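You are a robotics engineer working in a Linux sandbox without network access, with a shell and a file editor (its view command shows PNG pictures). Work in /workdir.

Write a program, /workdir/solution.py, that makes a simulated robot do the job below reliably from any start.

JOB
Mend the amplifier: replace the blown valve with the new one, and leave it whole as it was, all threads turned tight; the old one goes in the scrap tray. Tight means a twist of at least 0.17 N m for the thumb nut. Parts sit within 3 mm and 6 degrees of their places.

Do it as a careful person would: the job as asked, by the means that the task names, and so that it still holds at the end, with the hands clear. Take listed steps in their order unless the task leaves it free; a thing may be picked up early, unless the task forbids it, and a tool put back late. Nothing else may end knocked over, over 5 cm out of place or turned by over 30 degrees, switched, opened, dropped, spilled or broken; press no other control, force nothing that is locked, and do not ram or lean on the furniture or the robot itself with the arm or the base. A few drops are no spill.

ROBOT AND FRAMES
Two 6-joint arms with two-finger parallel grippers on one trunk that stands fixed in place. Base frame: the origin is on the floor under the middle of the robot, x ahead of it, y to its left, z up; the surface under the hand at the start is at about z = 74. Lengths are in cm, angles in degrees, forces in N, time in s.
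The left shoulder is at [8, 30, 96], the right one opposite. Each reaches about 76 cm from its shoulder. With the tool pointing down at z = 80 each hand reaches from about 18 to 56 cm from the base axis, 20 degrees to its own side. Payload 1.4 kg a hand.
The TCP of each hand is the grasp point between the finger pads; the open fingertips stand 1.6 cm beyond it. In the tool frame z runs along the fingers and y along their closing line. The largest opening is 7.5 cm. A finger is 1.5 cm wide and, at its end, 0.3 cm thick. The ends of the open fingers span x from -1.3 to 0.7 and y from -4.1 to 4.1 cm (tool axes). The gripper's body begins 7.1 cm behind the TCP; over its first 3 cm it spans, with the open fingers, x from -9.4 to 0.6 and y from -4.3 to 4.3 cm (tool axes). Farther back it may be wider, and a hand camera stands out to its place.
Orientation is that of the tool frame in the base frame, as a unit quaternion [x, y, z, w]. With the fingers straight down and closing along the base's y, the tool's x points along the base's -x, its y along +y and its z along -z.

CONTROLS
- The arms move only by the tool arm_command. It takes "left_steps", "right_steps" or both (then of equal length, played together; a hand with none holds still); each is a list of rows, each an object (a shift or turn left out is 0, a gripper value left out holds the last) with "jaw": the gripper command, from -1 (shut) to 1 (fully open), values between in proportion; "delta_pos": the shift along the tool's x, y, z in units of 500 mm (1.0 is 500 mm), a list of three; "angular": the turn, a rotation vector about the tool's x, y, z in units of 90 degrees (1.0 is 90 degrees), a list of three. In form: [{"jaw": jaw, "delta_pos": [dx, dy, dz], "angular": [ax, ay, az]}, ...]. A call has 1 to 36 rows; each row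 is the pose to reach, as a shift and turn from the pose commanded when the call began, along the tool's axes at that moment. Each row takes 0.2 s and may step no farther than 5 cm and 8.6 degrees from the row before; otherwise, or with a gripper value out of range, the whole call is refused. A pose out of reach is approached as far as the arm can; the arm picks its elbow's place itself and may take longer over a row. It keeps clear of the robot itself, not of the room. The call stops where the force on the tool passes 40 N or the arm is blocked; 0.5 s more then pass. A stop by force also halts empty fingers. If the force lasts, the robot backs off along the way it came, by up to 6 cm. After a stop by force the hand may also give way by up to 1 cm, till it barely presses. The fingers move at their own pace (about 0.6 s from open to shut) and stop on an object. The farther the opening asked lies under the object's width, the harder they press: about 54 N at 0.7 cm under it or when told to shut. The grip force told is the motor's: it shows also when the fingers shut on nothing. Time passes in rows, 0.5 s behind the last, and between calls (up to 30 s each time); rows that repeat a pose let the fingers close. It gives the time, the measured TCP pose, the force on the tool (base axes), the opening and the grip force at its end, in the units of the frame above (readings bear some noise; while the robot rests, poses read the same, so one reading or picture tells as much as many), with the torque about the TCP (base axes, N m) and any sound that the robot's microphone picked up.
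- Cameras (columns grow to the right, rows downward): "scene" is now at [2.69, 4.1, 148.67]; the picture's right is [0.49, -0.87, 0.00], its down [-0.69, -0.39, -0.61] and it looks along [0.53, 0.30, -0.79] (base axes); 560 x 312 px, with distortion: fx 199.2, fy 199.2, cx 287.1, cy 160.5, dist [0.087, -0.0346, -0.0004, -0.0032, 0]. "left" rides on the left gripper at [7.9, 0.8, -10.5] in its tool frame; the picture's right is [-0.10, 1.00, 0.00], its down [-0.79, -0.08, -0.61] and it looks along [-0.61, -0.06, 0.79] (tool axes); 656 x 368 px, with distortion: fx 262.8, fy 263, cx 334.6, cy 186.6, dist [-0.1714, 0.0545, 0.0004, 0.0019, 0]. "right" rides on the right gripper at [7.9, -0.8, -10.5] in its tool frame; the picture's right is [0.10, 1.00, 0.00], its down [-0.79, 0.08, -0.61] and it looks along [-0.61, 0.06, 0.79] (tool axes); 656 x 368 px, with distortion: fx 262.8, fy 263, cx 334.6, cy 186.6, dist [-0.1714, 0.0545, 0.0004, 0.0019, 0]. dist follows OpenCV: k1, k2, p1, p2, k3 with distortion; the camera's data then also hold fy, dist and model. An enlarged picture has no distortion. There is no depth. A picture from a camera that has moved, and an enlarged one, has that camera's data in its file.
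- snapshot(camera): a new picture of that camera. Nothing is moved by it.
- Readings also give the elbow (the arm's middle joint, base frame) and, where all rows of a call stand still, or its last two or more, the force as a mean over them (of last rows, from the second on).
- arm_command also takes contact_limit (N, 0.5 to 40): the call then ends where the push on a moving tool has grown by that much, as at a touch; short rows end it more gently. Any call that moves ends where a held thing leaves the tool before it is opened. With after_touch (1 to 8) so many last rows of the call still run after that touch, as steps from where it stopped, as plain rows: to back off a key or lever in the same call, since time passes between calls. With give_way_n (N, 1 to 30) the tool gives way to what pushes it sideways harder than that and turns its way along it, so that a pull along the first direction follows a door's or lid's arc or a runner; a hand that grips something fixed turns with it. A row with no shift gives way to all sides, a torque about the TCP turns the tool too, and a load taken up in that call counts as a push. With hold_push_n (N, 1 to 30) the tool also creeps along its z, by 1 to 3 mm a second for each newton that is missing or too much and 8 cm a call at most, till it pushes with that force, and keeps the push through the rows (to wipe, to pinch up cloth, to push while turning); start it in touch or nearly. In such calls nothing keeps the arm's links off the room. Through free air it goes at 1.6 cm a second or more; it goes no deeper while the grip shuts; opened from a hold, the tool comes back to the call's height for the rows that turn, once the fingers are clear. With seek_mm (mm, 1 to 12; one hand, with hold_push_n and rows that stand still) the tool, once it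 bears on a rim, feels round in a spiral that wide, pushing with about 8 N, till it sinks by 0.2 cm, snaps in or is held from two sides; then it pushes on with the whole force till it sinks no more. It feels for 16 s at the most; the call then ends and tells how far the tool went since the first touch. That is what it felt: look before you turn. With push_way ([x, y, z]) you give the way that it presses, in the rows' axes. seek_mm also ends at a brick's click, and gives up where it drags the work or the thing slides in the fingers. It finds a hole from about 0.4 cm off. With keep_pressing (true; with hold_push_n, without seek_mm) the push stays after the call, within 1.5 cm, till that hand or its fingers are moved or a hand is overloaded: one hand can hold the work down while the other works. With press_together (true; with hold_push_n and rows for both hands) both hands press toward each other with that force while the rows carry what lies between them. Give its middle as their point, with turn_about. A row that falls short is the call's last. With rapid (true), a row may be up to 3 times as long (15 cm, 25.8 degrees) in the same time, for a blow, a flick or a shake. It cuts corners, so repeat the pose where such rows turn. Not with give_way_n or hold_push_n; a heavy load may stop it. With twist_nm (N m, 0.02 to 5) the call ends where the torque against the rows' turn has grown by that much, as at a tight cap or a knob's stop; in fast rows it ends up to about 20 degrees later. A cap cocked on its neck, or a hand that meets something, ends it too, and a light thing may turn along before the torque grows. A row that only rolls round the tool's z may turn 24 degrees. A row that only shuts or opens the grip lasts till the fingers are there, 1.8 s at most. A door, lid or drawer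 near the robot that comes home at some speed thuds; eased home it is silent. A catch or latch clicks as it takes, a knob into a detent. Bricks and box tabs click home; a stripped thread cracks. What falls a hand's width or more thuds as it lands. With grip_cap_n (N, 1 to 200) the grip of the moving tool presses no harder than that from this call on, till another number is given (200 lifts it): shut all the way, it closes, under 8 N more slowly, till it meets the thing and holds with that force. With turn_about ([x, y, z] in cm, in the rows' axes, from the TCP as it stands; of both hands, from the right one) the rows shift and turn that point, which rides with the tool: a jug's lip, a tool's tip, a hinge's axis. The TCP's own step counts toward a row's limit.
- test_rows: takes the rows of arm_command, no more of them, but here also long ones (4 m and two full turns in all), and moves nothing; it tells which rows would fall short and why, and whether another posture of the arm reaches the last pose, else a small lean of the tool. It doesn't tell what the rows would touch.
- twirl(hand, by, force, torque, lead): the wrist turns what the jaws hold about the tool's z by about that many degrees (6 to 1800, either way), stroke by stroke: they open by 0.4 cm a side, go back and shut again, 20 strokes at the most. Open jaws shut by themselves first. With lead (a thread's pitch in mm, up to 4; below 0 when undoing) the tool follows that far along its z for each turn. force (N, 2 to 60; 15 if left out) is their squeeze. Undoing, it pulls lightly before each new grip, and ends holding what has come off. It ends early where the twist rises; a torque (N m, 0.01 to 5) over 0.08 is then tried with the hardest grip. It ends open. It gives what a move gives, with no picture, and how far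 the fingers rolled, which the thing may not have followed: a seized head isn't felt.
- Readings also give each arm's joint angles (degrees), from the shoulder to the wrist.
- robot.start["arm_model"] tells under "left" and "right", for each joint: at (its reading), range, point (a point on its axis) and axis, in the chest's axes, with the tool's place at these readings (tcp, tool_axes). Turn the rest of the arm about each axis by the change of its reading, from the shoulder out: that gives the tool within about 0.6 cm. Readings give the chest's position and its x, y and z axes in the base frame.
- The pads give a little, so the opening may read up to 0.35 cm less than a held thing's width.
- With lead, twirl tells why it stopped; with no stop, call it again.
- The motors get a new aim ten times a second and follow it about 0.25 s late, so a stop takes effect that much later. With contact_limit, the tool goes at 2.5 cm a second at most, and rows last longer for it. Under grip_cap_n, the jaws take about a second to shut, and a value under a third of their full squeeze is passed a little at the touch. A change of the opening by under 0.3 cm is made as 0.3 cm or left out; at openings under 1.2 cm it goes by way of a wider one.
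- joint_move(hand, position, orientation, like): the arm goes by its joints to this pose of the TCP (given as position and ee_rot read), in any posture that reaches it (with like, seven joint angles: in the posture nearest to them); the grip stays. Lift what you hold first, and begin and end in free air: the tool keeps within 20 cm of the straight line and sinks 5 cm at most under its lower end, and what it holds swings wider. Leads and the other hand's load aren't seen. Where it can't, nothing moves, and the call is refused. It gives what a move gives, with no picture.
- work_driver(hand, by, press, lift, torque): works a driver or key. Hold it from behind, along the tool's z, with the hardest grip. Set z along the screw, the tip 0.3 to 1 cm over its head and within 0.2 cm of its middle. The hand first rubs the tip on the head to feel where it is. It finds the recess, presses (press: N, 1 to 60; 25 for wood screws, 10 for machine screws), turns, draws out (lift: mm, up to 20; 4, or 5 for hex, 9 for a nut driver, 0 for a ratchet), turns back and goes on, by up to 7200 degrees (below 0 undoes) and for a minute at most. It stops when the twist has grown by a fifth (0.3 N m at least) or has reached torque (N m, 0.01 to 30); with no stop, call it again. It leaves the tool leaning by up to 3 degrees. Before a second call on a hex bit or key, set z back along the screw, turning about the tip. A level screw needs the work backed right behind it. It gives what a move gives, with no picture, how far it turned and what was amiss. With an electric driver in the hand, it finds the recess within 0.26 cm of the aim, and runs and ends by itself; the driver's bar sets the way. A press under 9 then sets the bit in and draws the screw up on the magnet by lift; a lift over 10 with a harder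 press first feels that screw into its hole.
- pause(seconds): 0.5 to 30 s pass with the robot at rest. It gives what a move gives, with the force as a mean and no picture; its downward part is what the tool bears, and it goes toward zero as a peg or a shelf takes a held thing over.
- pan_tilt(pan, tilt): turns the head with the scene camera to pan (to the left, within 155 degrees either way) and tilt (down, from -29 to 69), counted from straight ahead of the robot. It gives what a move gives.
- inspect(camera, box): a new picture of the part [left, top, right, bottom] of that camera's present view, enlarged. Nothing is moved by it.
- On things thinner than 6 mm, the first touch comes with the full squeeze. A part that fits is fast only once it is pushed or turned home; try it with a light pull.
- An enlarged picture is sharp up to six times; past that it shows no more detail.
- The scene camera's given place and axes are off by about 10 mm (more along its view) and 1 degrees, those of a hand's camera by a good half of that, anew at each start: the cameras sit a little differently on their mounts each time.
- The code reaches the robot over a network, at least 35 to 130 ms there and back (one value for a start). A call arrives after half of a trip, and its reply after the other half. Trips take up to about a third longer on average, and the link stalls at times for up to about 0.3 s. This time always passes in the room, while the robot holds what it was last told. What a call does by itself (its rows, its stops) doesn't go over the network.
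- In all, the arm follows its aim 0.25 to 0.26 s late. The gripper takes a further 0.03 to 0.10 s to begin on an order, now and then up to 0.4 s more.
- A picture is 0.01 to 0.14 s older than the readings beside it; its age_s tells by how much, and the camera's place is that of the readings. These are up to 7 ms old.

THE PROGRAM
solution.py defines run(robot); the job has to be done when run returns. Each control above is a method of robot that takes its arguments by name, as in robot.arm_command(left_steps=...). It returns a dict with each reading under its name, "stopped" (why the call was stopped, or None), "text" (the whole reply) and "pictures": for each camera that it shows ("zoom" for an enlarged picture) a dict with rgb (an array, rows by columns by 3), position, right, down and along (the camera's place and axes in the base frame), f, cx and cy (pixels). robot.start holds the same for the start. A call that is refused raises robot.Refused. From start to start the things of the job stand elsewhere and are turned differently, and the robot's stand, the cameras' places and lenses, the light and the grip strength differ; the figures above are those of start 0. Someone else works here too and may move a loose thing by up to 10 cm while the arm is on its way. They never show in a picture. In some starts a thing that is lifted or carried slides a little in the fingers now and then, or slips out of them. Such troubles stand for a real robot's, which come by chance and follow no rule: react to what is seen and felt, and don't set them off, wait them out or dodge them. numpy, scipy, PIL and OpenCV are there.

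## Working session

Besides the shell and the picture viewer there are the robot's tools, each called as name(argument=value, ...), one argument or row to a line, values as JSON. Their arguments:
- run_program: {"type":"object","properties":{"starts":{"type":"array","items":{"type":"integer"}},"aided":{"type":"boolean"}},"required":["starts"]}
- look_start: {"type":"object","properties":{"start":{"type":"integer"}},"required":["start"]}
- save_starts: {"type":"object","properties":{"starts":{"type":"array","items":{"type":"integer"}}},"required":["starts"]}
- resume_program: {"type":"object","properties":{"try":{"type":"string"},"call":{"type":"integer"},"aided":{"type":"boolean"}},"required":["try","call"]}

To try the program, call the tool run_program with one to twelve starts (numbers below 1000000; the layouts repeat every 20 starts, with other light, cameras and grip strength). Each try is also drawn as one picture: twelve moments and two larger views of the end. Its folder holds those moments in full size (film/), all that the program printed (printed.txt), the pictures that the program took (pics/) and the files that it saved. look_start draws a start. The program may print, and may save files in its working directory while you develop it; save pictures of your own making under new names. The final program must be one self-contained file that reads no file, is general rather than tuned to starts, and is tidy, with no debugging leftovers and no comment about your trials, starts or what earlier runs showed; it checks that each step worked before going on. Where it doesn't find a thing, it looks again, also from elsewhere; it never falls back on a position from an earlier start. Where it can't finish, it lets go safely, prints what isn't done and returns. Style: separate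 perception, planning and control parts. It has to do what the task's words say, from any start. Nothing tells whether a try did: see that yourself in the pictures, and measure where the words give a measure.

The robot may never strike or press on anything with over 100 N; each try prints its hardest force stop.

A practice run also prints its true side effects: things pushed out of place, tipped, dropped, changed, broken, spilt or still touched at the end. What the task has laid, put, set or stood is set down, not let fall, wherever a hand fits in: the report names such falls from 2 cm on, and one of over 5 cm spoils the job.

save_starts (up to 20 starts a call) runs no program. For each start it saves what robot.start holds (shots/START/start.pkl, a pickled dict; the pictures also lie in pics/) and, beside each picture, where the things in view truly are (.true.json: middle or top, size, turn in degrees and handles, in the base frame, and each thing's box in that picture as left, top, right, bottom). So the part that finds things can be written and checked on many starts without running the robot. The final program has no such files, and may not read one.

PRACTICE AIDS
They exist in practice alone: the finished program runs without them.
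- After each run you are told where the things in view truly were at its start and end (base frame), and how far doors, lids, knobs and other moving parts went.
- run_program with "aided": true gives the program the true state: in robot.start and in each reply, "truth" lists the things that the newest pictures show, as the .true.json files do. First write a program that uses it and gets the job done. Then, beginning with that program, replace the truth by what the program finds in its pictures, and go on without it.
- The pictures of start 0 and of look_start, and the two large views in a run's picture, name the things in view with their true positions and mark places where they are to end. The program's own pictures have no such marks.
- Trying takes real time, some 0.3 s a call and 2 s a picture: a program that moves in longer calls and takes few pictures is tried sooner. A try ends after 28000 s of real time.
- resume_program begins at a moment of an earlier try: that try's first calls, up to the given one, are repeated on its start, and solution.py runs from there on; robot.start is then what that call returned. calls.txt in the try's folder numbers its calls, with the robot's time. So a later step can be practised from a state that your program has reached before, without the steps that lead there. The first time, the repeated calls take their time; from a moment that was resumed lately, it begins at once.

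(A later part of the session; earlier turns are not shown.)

run_program(
  starts=[231,224,215,217,218,219,221,222,223,225,226,227],
  aided=true,
)

```text
start 231: the program ran to its end; ended at 1109 s after 737 calls; force stops 0; side effects: none; picture: runs/048_start231/film.png
truly, at the start (base frame, cm): valve amplifier middle [44.9, 8.7, 82.6], turned -73.0 degrees; guard cage middle [41.3, 7.6, 85.7], turned -73.0 degrees; new valve middle [63.6, 16.9, 75.5], turned 119.0 degrees; valve shield middle [41.3, 7.6, 83.8], turned -73.0 degrees; thumb nut middle [39.3, 14.1, 90.6], turned -73.0 degrees; thumb nut middle [43.3, 1.1, 90.6], turned -73.0 degrees; scrap tray top [62.6, -9.3, 74.4], turned 135.0 degrees; scrap tray middle [62.6, -9.3, 75.5], turned -45.0 degrees; leaflet middle [77.7, 32.1, 87.3], turned -50.0 degrees; transistor middle [81.2, -33.6, 74.7], turned -45.0 degrees; transistor middle [81.1, -25.0, 74.7], turned -45.0 degrees
truly, at the end (base frame, cm): valve amplifier middle [44.9, 8.7, 82.6], turned -73.0 degrees; guard cage middle [41.3, 7.6, 85.7], turned -73.0 degrees; new valve middle [41.3, 7.6, 83.5], turned -89.0 degrees; valve shield middle [41.3, 7.6, 83.8], turned -73.0 degrees; thumb nut middle [39.3, 14.1, 90.6], turned 174.0 degrees; thumb nut middle [43.3, 1.1, 90.6], turned -29.0 degrees; blown valve middle [62.8, -9.7, 76.0], turned 86.0 degrees; scrap tray top [62.6, -9.3, 74.4], turned 135.0 degrees
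undone: [] time 1109.2

start 224: the program ran to its end; ended at 1279 s after 908 calls; force stops 0; side effects: none; picture: runs/048_start224/film.png
truly, at the start (base frame, cm): valve amplifier middle [47.0, -12.7, 82.6], turned -173.0 degrees; guard cage middle [46.6, -9.0, 85.7], turned -173.0 degrees; new valve middle [42.4, -36.1, 75.6], turned -168.0 degrees; valve shield middle [46.6, -9.0, 83.8], turned -173.0 degrees; thumb nut middle [53.4, -8.2, 90.6], turned -173.0 degrees; thumb nut middle [39.8, -9.7, 90.6], turned -173.0 degrees; scrap tray top [22.6, -30.8, 74.4], turned 45.0 degrees; valve stand middle [32.9, -40.2, 74.9], turned -135.0 degrees; scrap tray middle [22.6, -30.8, 75.5], turned -135.0 degrees; leaflet middle [67.1, -39.8, 87.3], turned -142.0 degrees; black jack socket middle [15.2, -57.9, 74.7], turned -135.0 degrees; white jack socket middle [11.2, -53.4, 74.7], turned -135.0 degrees; red potentiometer middle [11.0, -62.2, 75.7], turned -135.0 degrees; blue potentiometer middle [6.7, -57.9, 75.7], turned -135.0 degrees
truly, at the end (base frame, cm): valve amplifier middle [47.0, -12.7, 82.6], turned -173.0 degrees; guard cage middle [46.5, -8.9, 85.7], turned -174.0 degrees; valve shield middle [46.6, -9.0, 83.8], turned -179.0 degrees; thumb nut middle [53.4, -8.2, 90.6], turned 154.0 degrees; thumb nut middle [39.8, -9.7, 90.6], turned -145.0 degrees; blown valve middle [22.9, -30.1, 76.0], turned 174.0 degrees; scrap tray top [22.6, -30.8, 74.4], turned 45.0 degrees; black jack socket middle [15.2, -57.9, 74.7], turned -135.0 degrees; valve stand middle [32.9, -40.2, 74.9], turned -135.0 degrees; foot switch middle [8.3, -69.4, 76.0], turned -135.0 degrees; yellow potentiometer middle [2.5, -53.7, 75.7], turned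 -135.0 degrees; circuit board middle [0.7, -61.8, 75.6], turned -135.0 degrees; scrap tray middle [22.6, -30.8, 75.5], turned -135.0 degrees; leaflet middle [13.1, -89.5, 87.3], turned -135.0 degrees
While scrapping the blown valve: the scrap tray is not where it was.
While fitting the guard cage: the right arm was stopped (stopped in row 7 (right hand): the held thing left the tool; the commanded pose is now the measured one).
undone: [] time 1278.3

start 215: the program ran to its end; ended at 1095 s after 721 calls; force stops 0; side effects: none; picture: runs/048_start215/film.png
truly, at the start (base frame, cm): valve amplifier middle [51.2, -24.5, 82.6], turned -138.0 degrees; guard cage middle [48.7, -21.7, 85.7], turned -138.0 degrees; new valve middle [32.3, -45.1, 75.5], turned 144.0 degrees; valve shield middle [48.7, -21.7, 83.8], turned -138.0 degrees; thumb nut middle [53.8, -17.1, 90.6], turned -138.0 degrees; thumb nut middle [43.6, -26.2, 90.6], turned -138.0 degrees; scrap tray top [22.6, -44.9, 74.4], turned 45.0 degrees; scrap tray middle [22.6, -44.9, 75.5], turned -135.0 degrees; valve stand middle [41.7, -44.1, 74.9], turned -120.0 degrees; white jack socket middle [11.2, -67.6, 74.7], turned -135.0 degrees
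truly, at the end (base frame, cm): valve amplifier middle [51.2, -24.5, 82.6], turned -138.0 degrees; guard cage middle [48.7, -21.7, 85.7], turned -139.0 degrees; valve shield middle [48.7, -21.7, 83.8], turned -139.0 degrees; thumb nut middle [53.8, -17.1, 90.6], turned 115.0 degrees; thumb nut middle [43.6, -26.2, 90.6], turned -101.0 degrees; blown valve middle [23.8, -45.0, 75.9], turned -55.0 degrees; scrap tray top [22.6, -44.9, 74.4], turned 45.0 degrees; scrap tray middle [22.6, -44.9, 75.5], turned -135.0 degrees; white jack socket middle [11.2, -67.6, 74.7], turned -135.0 degrees; black jack socket middle [15.2, -72.0, 74.7], turned -135.0 degrees; valve stand middle [41.7, -44.1, 74.9], turned -120.0 degrees; blue potentiometer middle [6.7, -72.1, 75.7], turned -135.0 degrees; red potentiometer middle [11.0, -76.3, 75.7], turned -135.0 degrees; yellow potentiometer middle [2.5, -67.8, 75.7], turned -135.0 degrees; circuit board middle [0.7, -75.9, 75.6], turned -135.0 degrees; parts rest middle [0.7, -75.9, 74.6], turned -135.0 degrees
undone: [] time 1094.2

start 217: the program ran to its end; ended at 1109 s after 729 calls; force stops 0; side effects: none; picture: runs/048_start217/film.png
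truly, at the start (base frame, cm): valve amplifier middle [48.8, 21.2, 82.6], turned -52.0 degrees; guard cage middle [45.8, 18.8, 85.7], turned -52.0 degrees; new valve middle [40.3, 7.8, 75.5], turned -102.0 degrees; valve shield middle [45.8, 18.8, 83.8], turned -52.0 degrees; thumb nut middle [41.6, 24.1, 90.6], turned -52.0 degrees; thumb nut middle [50.0, 13.5, 90.6], turned -52.0 degrees; scrap tray top [62.2, -6.4, 74.4], turned -34.0 degrees; scrap tray middle [62.2, -6.4, 75.5], turned 146.0 degrees; leaflet middle [73.4, 33.1, 87.3], turned -60.0 degrees; transistor middle [81.1, -25.0, 74.7], turned -45.0 degrees; transistor middle [81.2, -33.6, 74.7], turned -45.0 degrees
truly, at the end (base frame, cm): valve amplifier middle [48.8, 21.2, 82.6], turned -52.0 degrees; guard cage middle [45.7, 18.8, 85.7], turned -52.0 degrees; new valve middle [45.8, 18.8, 83.5], turned -45.0 degrees; valve shield middle [45.8, 18.8, 83.8], turned -52.0 degrees; thumb nut middle [41.6, 24.1, 90.6], turned -98.0 degrees; thumb nut middle [50.0, 13.5, 90.6], turned -142.0 degrees; blown valve middle [62.7, -7.0, 76.0], turned 56.0 degrees; scrap tray top [62.2, -6.4, 74.4], turned -34.0 degrees
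undone: [] time 1108.4

start 218: the program ran to its end; ended at 1147 s after 760 calls; force stops 0; side effects: none; picture: runs/048_start218/film.png
truly, at the start (base frame, cm): valve amplifier middle [48.3, 14.2, 82.6], turned -68.0 degrees; guard cage middle [44.8, 12.8, 85.7], turned -68.0 degrees; new valve middle [67.4, 2.4, 75.5], turned 148.0 degrees; valve shield middle [44.8, 12.8, 83.8], turned -68.0 degrees; thumb nut middle [42.3, 19.1, 90.6], turned -68.0 degrees; thumb nut middle [47.3, 6.5, 90.6], turned -68.0 degrees; scrap tray top [49.4, -12.3, 74.4], turned 157.0 degrees; transistor middle [49.7, -40.0, 74.7], turned -90.0 degrees; transistor middle [43.7, -46.2, 74.7], turned -90.0 degrees; yellow potentiometer middle [49.7, -46.2, 75.7], turned -90.0 degrees; scrap tray middle [49.4, -12.3, 75.5], turned -23.0 degrees; blue potentiometer middle [55.7, -46.2, 75.7], turned -90.0 degrees; pedal battery middle [42.7, -53.2, 74.8], turned -90.0 degrees; valve stand middle [61.7, -15.2, 74.9], turned -90.0 degrees; circuit board middle [54.2, -53.2, 75.6], turned -90.0 degrees; parts rest middle [54.2, -53.2, 74.6], turned -90.0 degrees
truly, at the end (base frame, cm): valve amplifier middle [48.3, 14.2, 82.6], turned -68.0 degrees; guard cage middle [44.7, 12.7, 85.7], turned -68.0 degrees; valve shield middle [44.8, 12.8, 83.8], turned -74.0 degrees; thumb nut middle [42.3, 19.1, 90.6], turned -144.0 degrees; thumb nut middle [47.3, 6.5, 90.6], turned -155.0 degrees; blown valve middle [49.7, -12.7, 76.0], turned 67.0 degrees; scrap tray top [49.4, -12.3, 74.4], turned 157.0 degrees; pedal battery middle [42.7, -53.2, 74.8], turned -90.0 degrees; transistor middle [43.7, -46.2, 74.7], turned -90.0 degrees; yellow potentiometer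 middle [49.7, -46.2, 75.7], turned -90.0 degrees; circuit board middle [54.2, -53.2, 75.6], turned -90.0 degrees; transistor middle [49.7, -40.0, 74.7], turned -90.0 degrees; parts rest middle [54.2, -53.2, 74.6], turned -90.0 degrees; pedal base middle [54.2, -64.0, 75.0], turned -90.0 degrees; blue potentiometer middle [55.7, -46.2, 75.7], turned -90.0 degrees
undone: [] time 1146.3

start 219: the program ran to its end; ended at 1120 s after 757 calls; force stops 0; side effects: none; picture: runs/048_start219/film.png
truly, at the start (base frame, cm): valve amplifier middle [46.9, 10.2, 82.6], turned -85.0 degrees; guard cage middle [43.1, 9.9, 85.7], turned -85.0 degrees; new valve middle [72.8, -22.0, 75.6], turned -169.0 degrees; valve shield middle [43.1, 9.9, 83.8], turned -85.0 degrees; thumb nut middle [42.5, 16.7, 90.6], turned -85.0 degrees; thumb nut middle [43.7, 3.1, 90.6], turned -85.0 degrees; scrap tray top [61.2, -14.5, 74.4], turned -27.0 degrees; scrap tray middle [61.2, -14.5, 75.5], turned 153.0 degrees; leaflet middle [74.7, 27.0, 87.3], turned -56.0 degrees; valve stand middle [79.1, -13.1, 74.9], turned -45.0 degrees
truly, at the end (base frame, cm): valve amplifier middle [46.9, 10.2, 82.6], turned -85.0 degrees; guard cage middle [43.0, 10.0, 85.7], turned -85.0 degrees; new valve middle [43.1, 9.9, 83.5], turned -51.0 degrees; valve shield middle [43.1, 9.9, 83.8], turned -85.0 degrees; thumb nut middle [42.5, 16.7, 90.6], turned -116.0 degrees; thumb nut middle [43.7, 3.1, 90.6], turned 147.0 degrees; blown valve middle [61.8, -14.4, 76.0], turned -117.0 degrees; scrap tray top [61.2, -14.5, 74.4], turned -27.0 degrees
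undone: [] time 1120.1

start 221: the program ran to its end; ended at 1195 s after 803 calls; force stops 0; side effects: none; picture: runs/048_start221/film.png
truly, at the start (base frame, cm): valve amplifier middle [44.7, 15.1, 82.6], turned -63.0 degrees; guard cage middle [41.3, 13.3, 85.7], turned -63.0 degrees; new valve middle [80.1, -17.9, 75.6], turned -71.0 degrees; valve shield middle [41.3, 13.3, 83.8], turned -63.0 degrees; thumb nut middle [38.2, 19.4, 90.6], turned -63.0 degrees; thumb nut middle [44.4, 7.3, 90.6], turned -63.0 degrees; scrap tray top [63.5, -9.3, 74.4], turned -41.0 degrees; scrap tray middle [63.5, -9.3, 75.5], turned 139.0 degrees; leaflet middle [78.1, 28.1, 87.3], turned -52.0 degrees
truly, at the end (base frame, cm): valve amplifier middle [44.6, 15.1, 82.6], turned -63.0 degrees; guard cage middle [41.2, 13.3, 85.7], turned -63.0 degrees; new valve middle [41.3, 13.3, 83.5], turned 133.0 degrees; valve shield middle [41.3, 13.3, 83.8], turned -63.0 degrees; thumb nut middle [38.2, 19.4, 90.6], turned -125.0 degrees; thumb nut middle [44.4, 7.3, 90.6], turned -83.0 degrees; blown valve middle [63.6, -9.4, 75.9], turned -132.0 degrees; scrap tray top [63.5, -9.3, 74.4], turned -41.0 degrees
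undone: [] time 1195.0

start 222: the program ran to its end; ended at 983 s after 666 calls; force stops 0; side effects: none; picture: runs/048_start222/film.png
truly, at the start (base frame, cm): valve amplifier middle [50.6, 18.9, 82.6], turned -100.0 degrees; guard cage middle [46.8, 19.6, 85.7], turned -100.0 degrees; new valve middle [63.1, -8.2, 75.5], turned -149.0 degrees; valve shield middle [46.8, 19.6, 83.8], turned -100.0 degrees; thumb nut middle [48.0, 26.3, 90.6], turned -100.0 degrees; thumb nut middle [45.6, 12.9, 90.6], turned -100.0 degrees; scrap tray top [42.7, -10.8, 74.4], turned 90.0 degrees; transistor middle [44.7, -35.0, 74.7], turned -90.0 degrees; transistor middle [38.7, -41.2, 74.7], turned -90.0 degrees; yellow potentiometer middle [44.7, -41.2, 75.7], turned -90.0 degrees; white jack socket middle [50.7, -34.8, 74.7], turned -90.0 degrees; blue potentiometer middle [50.7, -41.2, 75.7], turned -90.0 degrees; black jack socket middle [56.7, -35.2, 74.7], turned -90.0 degrees; pedal battery middle [37.7, -48.2, 74.8], turned -90.0 degrees; scrap tray middle [42.7, -10.8, 75.5], turned -90.0 degrees; circuit board middle [49.2, -48.2, 75.6], turned -90.0 degrees
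truly, at the end (base frame, cm): valve amplifier middle [50.6, 18.9, 82.6], turned -100.0 degrees; guard cage middle [46.9, 19.6, 85.7], turned -100.0 degrees; valve shield middle [46.8, 19.6, 83.8], turned -105.0 degrees; thumb nut middle [48.0, 26.3, 90.6], turned 145.0 degrees; thumb nut middle [45.6, 12.9, 90.6], turned -116.0 degrees; blown valve middle [43.7, -11.1, 75.9], turned 169.0 degrees; scrap tray top [42.7, -10.8, 74.4], turned 90.0 degrees; pedal battery middle [37.7, -48.2, 74.8], turned -90.0 degrees; yellow potentiometer middle [44.7, -41.2, 75.7], turned -90.0 degrees; circuit board middle [49.2, -48.2, 75.6], turned -90.0 degrees; pedal base middle [49.2, -59.0, 75.0], turned -90.0 degrees; parts rest middle [49.2, -48.2, 74.6], turned -90.0 degrees; pedal cover middle [49.2, -69.8, 75.5], turned -90.0 degrees; blue potentiometer middle [50.7, -41.2, 75.7], turned -90.0 degrees; white jack socket middle [50.7, -34.8, 74.7], turned -90.0 degrees; red potentiometer middle [56.7, -41.2, 75.7], turned -90.0 degrees
undone: [] time 982.9

start 223: the program ran to its end; ended at 1144 s after 742 calls; force stops 0; side effects: none; picture: runs/048_start223/film.png
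truly, at the start (base frame, cm): valve amplifier middle [41.4, 11.6, 82.6], turned -74.0 degrees; guard cage middle [37.7, 10.6, 85.7], turned -74.0 degrees; new valve middle [64.3, -11.8, 75.5], turned 54.0 degrees; valve shield middle [37.7, 10.6, 83.8], turned -74.0 degrees; thumb nut middle [35.9, 17.1, 90.6], turned -74.0 degrees; thumb nut middle [39.6, 4.0, 90.6], turned -74.0 degrees; scrap tray top [37.7, -15.8, 74.4], turned 90.0 degrees; transistor middle [39.7, -40.0, 74.7], turned -90.0 degrees; white jack socket middle [45.7, -39.8, 74.7], turned -90.0 degrees; scrap tray middle [37.7, -15.8, 75.5], turned -90.0 degrees; black jack socket middle [51.7, -40.2, 74.7], turned -90.0 degrees; yellow potentiometer middle [39.7, -46.2, 75.7], turned -90.0 degrees; blue potentiometer middle [45.7, -46.2, 75.7], turned -90.0 degrees; transistor middle [33.7, -46.2, 74.7], turned -90.0 degrees; valve stand middle [51.7, -15.2, 74.9], turned -90.0 degrees; red potentiometer middle [51.7, -46.2, 75.7], turned -90.0 degrees
truly, at the end (base frame, cm): valve amplifier middle [41.4, 11.6, 82.6], turned -74.0 degrees; guard cage middle [37.8, 10.5, 85.7], turned -74.0 degrees; new valve middle [37.7, 10.6, 83.5], turned 139.0 degrees; valve shield middle [37.7, 10.6, 83.8], turned -74.0 degrees; thumb nut middle [35.9, 17.1, 90.6], turned 167.0 degrees; thumb nut middle [39.6, 4.0, 90.6], turned -119.0 degrees; blown valve middle [38.0, -16.1, 76.0], turned -173.0 degrees; scrap tray top [37.7, -15.8, 74.4], turned 90.0 degrees; pedal battery middle [32.7, -53.2, 74.8], turned -90.0 degrees; transistor middle [33.7, -46.2, 74.7], turned -90.0 degrees; yellow potentiometer middle [39.7, -46.2, 75.7], turned -90.0 degrees; circuit board middle [44.2, -53.2, 75.6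], turned -90.0 degrees; parts rest middle [44.2, -53.2, 74.6], turned -90.0 degrees; pedal base middle [44.2, -64.0, 75.0], turned -90.0 degrees; blue potentiometer middle [45.7, -46.2, 75.7], turned -90.0 degrees; white jack socket middle [45.7, -39.8, 74.7], turned -90.0 degrees
undone: [] time 1143.2

start 225: the program ran to its end; ended at 1300 s after 863 calls; force stops 0; side effects: none; picture: runs/048_start225/film.png
truly, at the start (base frame, cm): valve amplifier middle [47.5, 12.4, 82.6], turned -94.0 degrees; guard cage middle [43.7, 12.7, 85.7], turned -94.0 degrees; new valve middle [70.9, 3.0, 75.5], turned 70.0 degrees; valve shield middle [43.7, 12.7, 83.8], turned -94.0 degrees; thumb nut middle [44.2, 19.5, 90.6], turned -94.0 degrees; thumb nut middle [43.2, 5.9, 90.6], turned -94.0 degrees; scrap tray top [64.1, -13.5, 74.4], turned 124.0 degrees; scrap tray middle [64.1, -13.5, 75.5], turned -56.0 degrees; leaflet middle [74.5, 28.3, 87.3], turned -57.0 degrees; valve stand middle [72.1, -6.0, 74.9], turned -45.0 degrees; transistor middle [81.1, -32.0, 74.7], turned -45.0 degrees; transistor middle [81.2, -40.7, 74.7], turned -45.0 degrees
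truly, at the end (base frame, cm): valve amplifier middle [47.5, 12.4, 82.6], turned -94.0 degrees; guard cage middle [43.6, 12.8, 85.7], turned -94.0 degrees; valve shield middle [43.7, 12.7, 83.8], turned -94.0 degrees; thumb nut middle [44.2, 19.5, 90.6], turned -144.0 degrees; thumb nut middle [43.2, 5.9, 90.6], turned 28.0 degrees; blown valve middle [65.3, -11.3, 75.9], turned 47.0 degrees; scrap tray top [64.1, -13.5, 74.4], turned 124.0 degrees
While taking off the thumb nut: the left arm was stopped (stopped in row 2 (left hand): the held thing left the tool; the commanded pose is now the measured one).
While scrapping the blown valve: the blown valve does not come out.
undone: [] time 1300.1

start 226: the program ran to its end; ended at 1065 s after 694 calls; force stops 0; side effects: none; picture: runs/048_start226/film.png
truly, at the start (base frame, cm): valve amplifier middle [46.1, 17.4, 82.6], turned -100.0 degrees; guard cage middle [42.4, 18.0, 85.7], turned -100.0 degrees; new valve middle [50.1, -14.4, 75.5], turned 80.0 degrees; valve shield middle [42.4, 18.0, 83.8], turned -100.0 degrees; thumb nut middle [43.5, 24.7, 90.6], turned -100.0 degrees; thumb nut middle [41.2, 11.3, 90.6], turned -100.0 degrees; scrap tray top [43.1, -5.1, 74.4], turned 7.0 degrees; transistor middle [44.7, -40.0, 74.7], turned -90.0 degrees; white jack socket middle [50.7, -39.8, 74.7], turned -90.0 degrees; transistor middle [38.7, -46.2, 74.7], turned -90.0 degrees; yellow potentiometer middle [44.7, -46.2, 75.7], turned -90.0 degrees; blue potentiometer middle [50.7, -46.2, 75.7], turned -90.0 degrees; valve stand middle [56.9, -15.2, 74.9], turned -90.0 degrees; pedal battery middle [37.7, -53.2, 74.8], turned -90.0 degrees; red potentiometer middle [56.7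, -46.2, 75.7], turned -90.0 degrees; circuit board middle [49.2, -53.2, 75.6], turned -90.0 degrees
truly, at the end (base frame, cm): valve amplifier middle [46.1, 17.4, 82.6], turned -100.0 degrees; guard cage middle [42.4, 17.9, 85.7], turned -100.0 degrees; new valve middle [42.4, 18.0, 83.5], turned -101.0 degrees; valve shield middle [42.4, 18.0, 83.8], turned -100.0 degrees; thumb nut middle [43.5, 24.7, 90.6], turned -88.0 degrees; thumb nut middle [41.2, 11.3, 90.6], turned -172.0 degrees; blown valve middle [42.7, -5.4, 76.0], turned 104.0 degrees; scrap tray top [43.1, -5.1, 74.4], turned 7.0 degrees; pedal battery middle [37.7, -53.2, 74.8], turned -90.0 degrees; transistor middle [38.7, -46.2, 74.7], turned -90.0 degrees; yellow potentiometer middle [44.7, -46.2, 75.7], turned -90.0 degrees; circuit board middle [49.2, -53.2, 75.6], turned -90.0 degrees; transistor middle [44.7, -40.0, 74.7], turned -90.0 degrees; parts rest middle [49.2, -53.2, 74.6], turned -90.0 degrees; pedal base middle [49.2, -64.0, 75.0], turned -90.0 degrees; blue potentiometer middle [50.7, -46.2, 75.7], turned -90.0 degrees
undone: [] time 1065.0

start 227: the program ran to its end; ended at 1176 s after 820 calls; force stops 0; side effects: none; picture: runs/048_start227/film.png
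truly, at the start (base frame, cm): valve amplifier middle [52.9, 12.4, 82.6], turned -82.0 degrees; guard cage middle [49.1, 11.9, 85.7], turned -82.0 degrees; new valve middle [61.8, -6.6, 75.6], turned 150.0 degrees; valve shield middle [49.1, 11.9, 83.8], turned -82.0 degrees; thumb nut middle [48.2, 18.7, 90.6], turned -82.0 degrees; thumb nut middle [50.0, 5.2, 90.6], turned -82.0 degrees; scrap tray top [42.2, -19.9, 74.4], turned -72.0 degrees; scrap tray middle [42.2, -19.9, 75.5], turned 108.0 degrees; valve stand middle [56.7, -25.2, 74.9], turned -90.0 degrees; transistor middle [44.7, -50.0, 74.7], turned -90.0 degrees; white jack socket middle [50.7, -49.8, 74.7], turned -90.0 degrees; black jack socket middle [56.7, -50.2, 74.7], turned -90.0 degrees; transistor middle [38.7, -56.2, 74.7], turned -90.0 degrees; yellow potentiometer middle [44.7, -56.2, 75.7], turned -90.0 degrees; blue potentiometer middle [50.7, -56.2, 75.7], turned -90.0 degrees; red potentiometer middle [56.7, -56.2, 75.7], turned -90.0 degrees
truly, at the end (base frame, cm): valve amplifier middle [52.9, 12.4, 82.6], turned -82.0 degrees; guard cage middle [49.1, 11.8, 85.7], turned -82.0 degrees; new valve middle [49.1, 11.9, 83.5], turned -45.0 degrees; valve shield middle [49.1, 11.9, 83.8], turned -82.0 degrees; thumb nut middle [48.2, 18.7, 90.6], turned 141.0 degrees; thumb nut middle [50.0, 5.2, 90.6], turned 1.0 degrees; blown valve middle [40.5, -20.6, 76.0], turned -158.0 degrees; scrap tray top [42.2, -19.9, 74.4], turned -72.0 degrees; transistor middle [38.7, -56.2, 74.7], turned -90.0 degrees; pedal battery middle [37.7, -63.2, 74.8], turned -90.0 degrees; yellow potentiometer middle [44.7, -56.2, 75.7], turned -90.0 degrees; transistor middle [44.7, -50.0, 74.7], turned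 -90.0 degrees; circuit board middle [49.2, -63.2, 75.6], turned -90.0 degrees; blue potentiometer middle [50.7, -56.2, 75.7], turned -90.0 degrees; parts rest middle [49.2, -63.2, 74.6], turned -90.0 degrees; white jack socket middle [50.7, -49.8, 74.7], turned -90.0 degrees
undone: [] time 1176.0
```

```bash
cd /workdir/dev; ls; wc -l p*.py; ls ../runs | tail -15
```

```text
D1.pkl
D143.pkl
DF.pkl
body.py
bundle.py
dbg.py
e1.py
ed.py
f1.py
fr.pkl
fr.py
fr2.py
hooks.py
k153.pkl
ld.py
lg.py
lib0.py
mk.py
mock.py
nut2.py
nut3.py
nut4.py
nut5.py
nutset.py
o3.txt
o6.txt
old
p0_geometry.py
p1_arm.py
p2_fit.py
p2b_search.py
p3_models.py
p4_calib.py
p5_control.py
p6_world.py
p7_plan.py
p8_skills.py
pl1.py
pl2.py
pl2b.py
pl3.py
poses5.pkl
r1.txt
r2.txt
rect.py
reg.py
rp.py
slips.py
sm.py
st1.py
st10.py
st2.py
st3.py
st4.py
st5.py
st6.py
st7.py
st8.py
st9.py
sur.py
survey.pkl
t.py
t2.py
tb0.py
tb1.py
tb2.py
tb3.py
tb4.py
tb5.py
tr.sh
tumble.py
v1.py
v2.py
valves.pkl
x_bar.py
x_body.py
x_drop.py
x_fall.py
x_rake.py
x_side.py
x_twist.py
   142 p0_geometry.py
    60 p1_arm.py
   437 p2_fit.py
   258 p2b_search.py
   137 p3_models.py
   118 p4_calib.py
   191 p5_control.py
   357 p6_world.py
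   723 p7_plan.py
   896 p8_skills.py
    28 pl1.py
    26 pl2.py
    28 pl2b.py
    14 pl3.py
  3415 total
047_start110
047_start113
047_start116
048_start215
048_start217
048_start218
048_start219
048_start221
048_start222
048_start223
048_start224
048_start225
048_start226
048_start227
048_start231
```

```bash
cd /workdir; grep -n TROUBLE -B9 -A14 runs/048_start224/trace.txt | cut -c1-190 | head -80
```

```text
297- 372  536.6   travel(right, @[ 22.8 -26.5  82.9]) -> None  
298- 374  537.7     fit_gripped(view374, blown valve, 0.25, 2.50) -> fit 0.87/55  
299- 374  537.7   sight_load(right, blown valve) ->  blown valve at [ 22.87 -28.37  81.6 ] err [0.67 0.03 0.1 ] tilt 61.0/59 
300- 376  539.0     fit_resting(view376, scrap tray, @[ 22.9 -28.4  74. ], 0.60, 4) -> fit 0.31/41  
301- 377  539.0     fit_resting(view377, scrap tray, @[ 22.9 -28.4  74. ], 0.60, 4) -> fit 0.39/12  
302- 379  540.4       find_on_seat(right, scrap tray) ->  scrap tray at [ 22.89 -28.36  75.54] err [0.29 2.44 0.04] tilt 0.3/0 
303- 381  542.7         fit_resting(view381, scrap tray, @[ 23.2 -30.4  74. ], 0.80, 8) -> fit 0.58/93  
304- 381  542.7       find_near(right, scrap tray, @[ 23.2 -30.4  74. ]) ->  scrap tray at [ 22.89 -28.36  75.54] err [0.29 2.44 0.04] tilt 0.3/0 
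305- 381  542.7     find_in(view379, scrap tray) ->  scrap tray at [ 22.89 -28.36  75.54] err [0.29 2.44 0.04] tilt 0.3/0 
306: 381  542.7     !! TROUBLE the scrap tray is not where it was
307- 381  542.7 recover(blown valve)
308- 381  542.7   back_off()
309- 384  547.7   survey((amplifier), (scrap tray))
310- 388  548.8       learn scene fit 0.95/365 surprise 1.0
311- 388  548.8     observe_amplifier(view388) -> True  
312- 388  548.8       find_on_seat(scene, scrap tray) ->  scrap tray at [ 22.89 -28.36  75.54] err [0.29 2.44 0.04] tilt 0.3/0 
313- 389  548.8         fit_resting(view389, scrap tray, @[ 24.2 -30.7  74. ], 0.80, 8) -> fit 0.96/47  
314- 389  548.8       find_near(scene, scrap tray, @[ 23.6 -30.7  74. ]) ->  scrap tray at [ 23.52 -30.04  75.49] err [ 0.92  0.76 -0.01] tilt 0.1/0 
315- 389  548.8     find_in(view387, scrap tray) ->  scrap tray at [ 23.52 -30.04  75.49] err [ 0.92  0.76 -0.01] tilt 0.1/0 
316- 390  554.4     travel(right, @[ 23.2 -54.6 102. ]) -> None  
317- 393  555.5 scrap(blown valve)
318- 393  555.5   bring(blown valve, .)
319- 393  555.5     transfer(blown valve, .) -> r8 cost 8.1  cpu 2.1
320- 394  565.7   travel(right, @[ 23.7 -28.1  82.9]) -> None  
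--
472- 576  805.9       seems_moved(right, guard cage) -> False guard cage at [49.76  8.99 80.37] err [0.06 1.79 0.07] tilt 1.0/0 
473- 581  810.9       close 200 width 1.35 grip 60.0
474- 581  810.9       -> True guard cage at [49.76  8.99 80.37] err [0.06 1.69 0.07] tilt 1.0/0 
475- 581  810.9     lift(right, guard cage)
476- 584  814.5       raise_clear guard cage 4.5 lags [1.78 0.79]
477- 584  814.5       ->  guard cage at [49.58  8.95 84.69] err [0.08 1.75 0.19] tilt 1.2/0 
478- 584  814.5     transfer(guard cage, .) -> r15 cost 3.5  
479- 584  814.5   mate(right, guard cage, @[47.1 -7.9 79.3])
480- 585  816.3       !! stopped: stopped in row 7 (right hand): the held thing left the tool; the commanded pose is now the measured one
481: 585  816.3       !! TROUBLE the right arm was stopped (stopped in row 7 (right hand): the held thing left the tool; the commanded pose is now the measured one)
482- 585  816.3 recover(guard cage)
483- 585  816.3   back_off()
484- 591  825.3     travel(right, @[ 23.2 -54.6 102. ]) -> None  
485- 594  826.3   find_on_seat(scene, guard cage) ->  guard cage at [48.1   2.82 93.06] err [ 2.    2.12 12.76] tilt 1.8/0 
486- 594  826.3   survey((amplifier), (guard cage))
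487- 598  827.6       learn scene fit 0.92/400 surprise 0.9
488- 598  827.6     observe_amplifier(view598) -> True  
489- 598  827.6       find_on_seat(scene, guard cage) ->  guard cage at [48.1   2.82 93.06] err [ 2.    2.12 12.76] tilt 1.8/0 
490- 599  827.6         fit_resting(view599, guard cage, @[46.5  1.9 74. ], 0.80, 8) -> fit 0.95/356  
491- 599  827.6       find_near(scene, guard cage, @[45.8  1.9 74. ]) ->  guard cage at [46.38  1.75 80.26] err [ 0.28  1.05 -0.04] tilt 0.3/0 
492- 599  827.6     find_in(view597, guard cage) ->  guard cage at [46.38  1.75 80.26] err [ 0.28  1.05 -0.04] tilt 0.3/0 cpu 3.1
493- 602  832.2 fit_part(guard cage)
494- 602  832.2   bring(guard cage, ., r15)
495- 602  832.2     transfer(guard cage, .) -> r15 cost -1.6  
```

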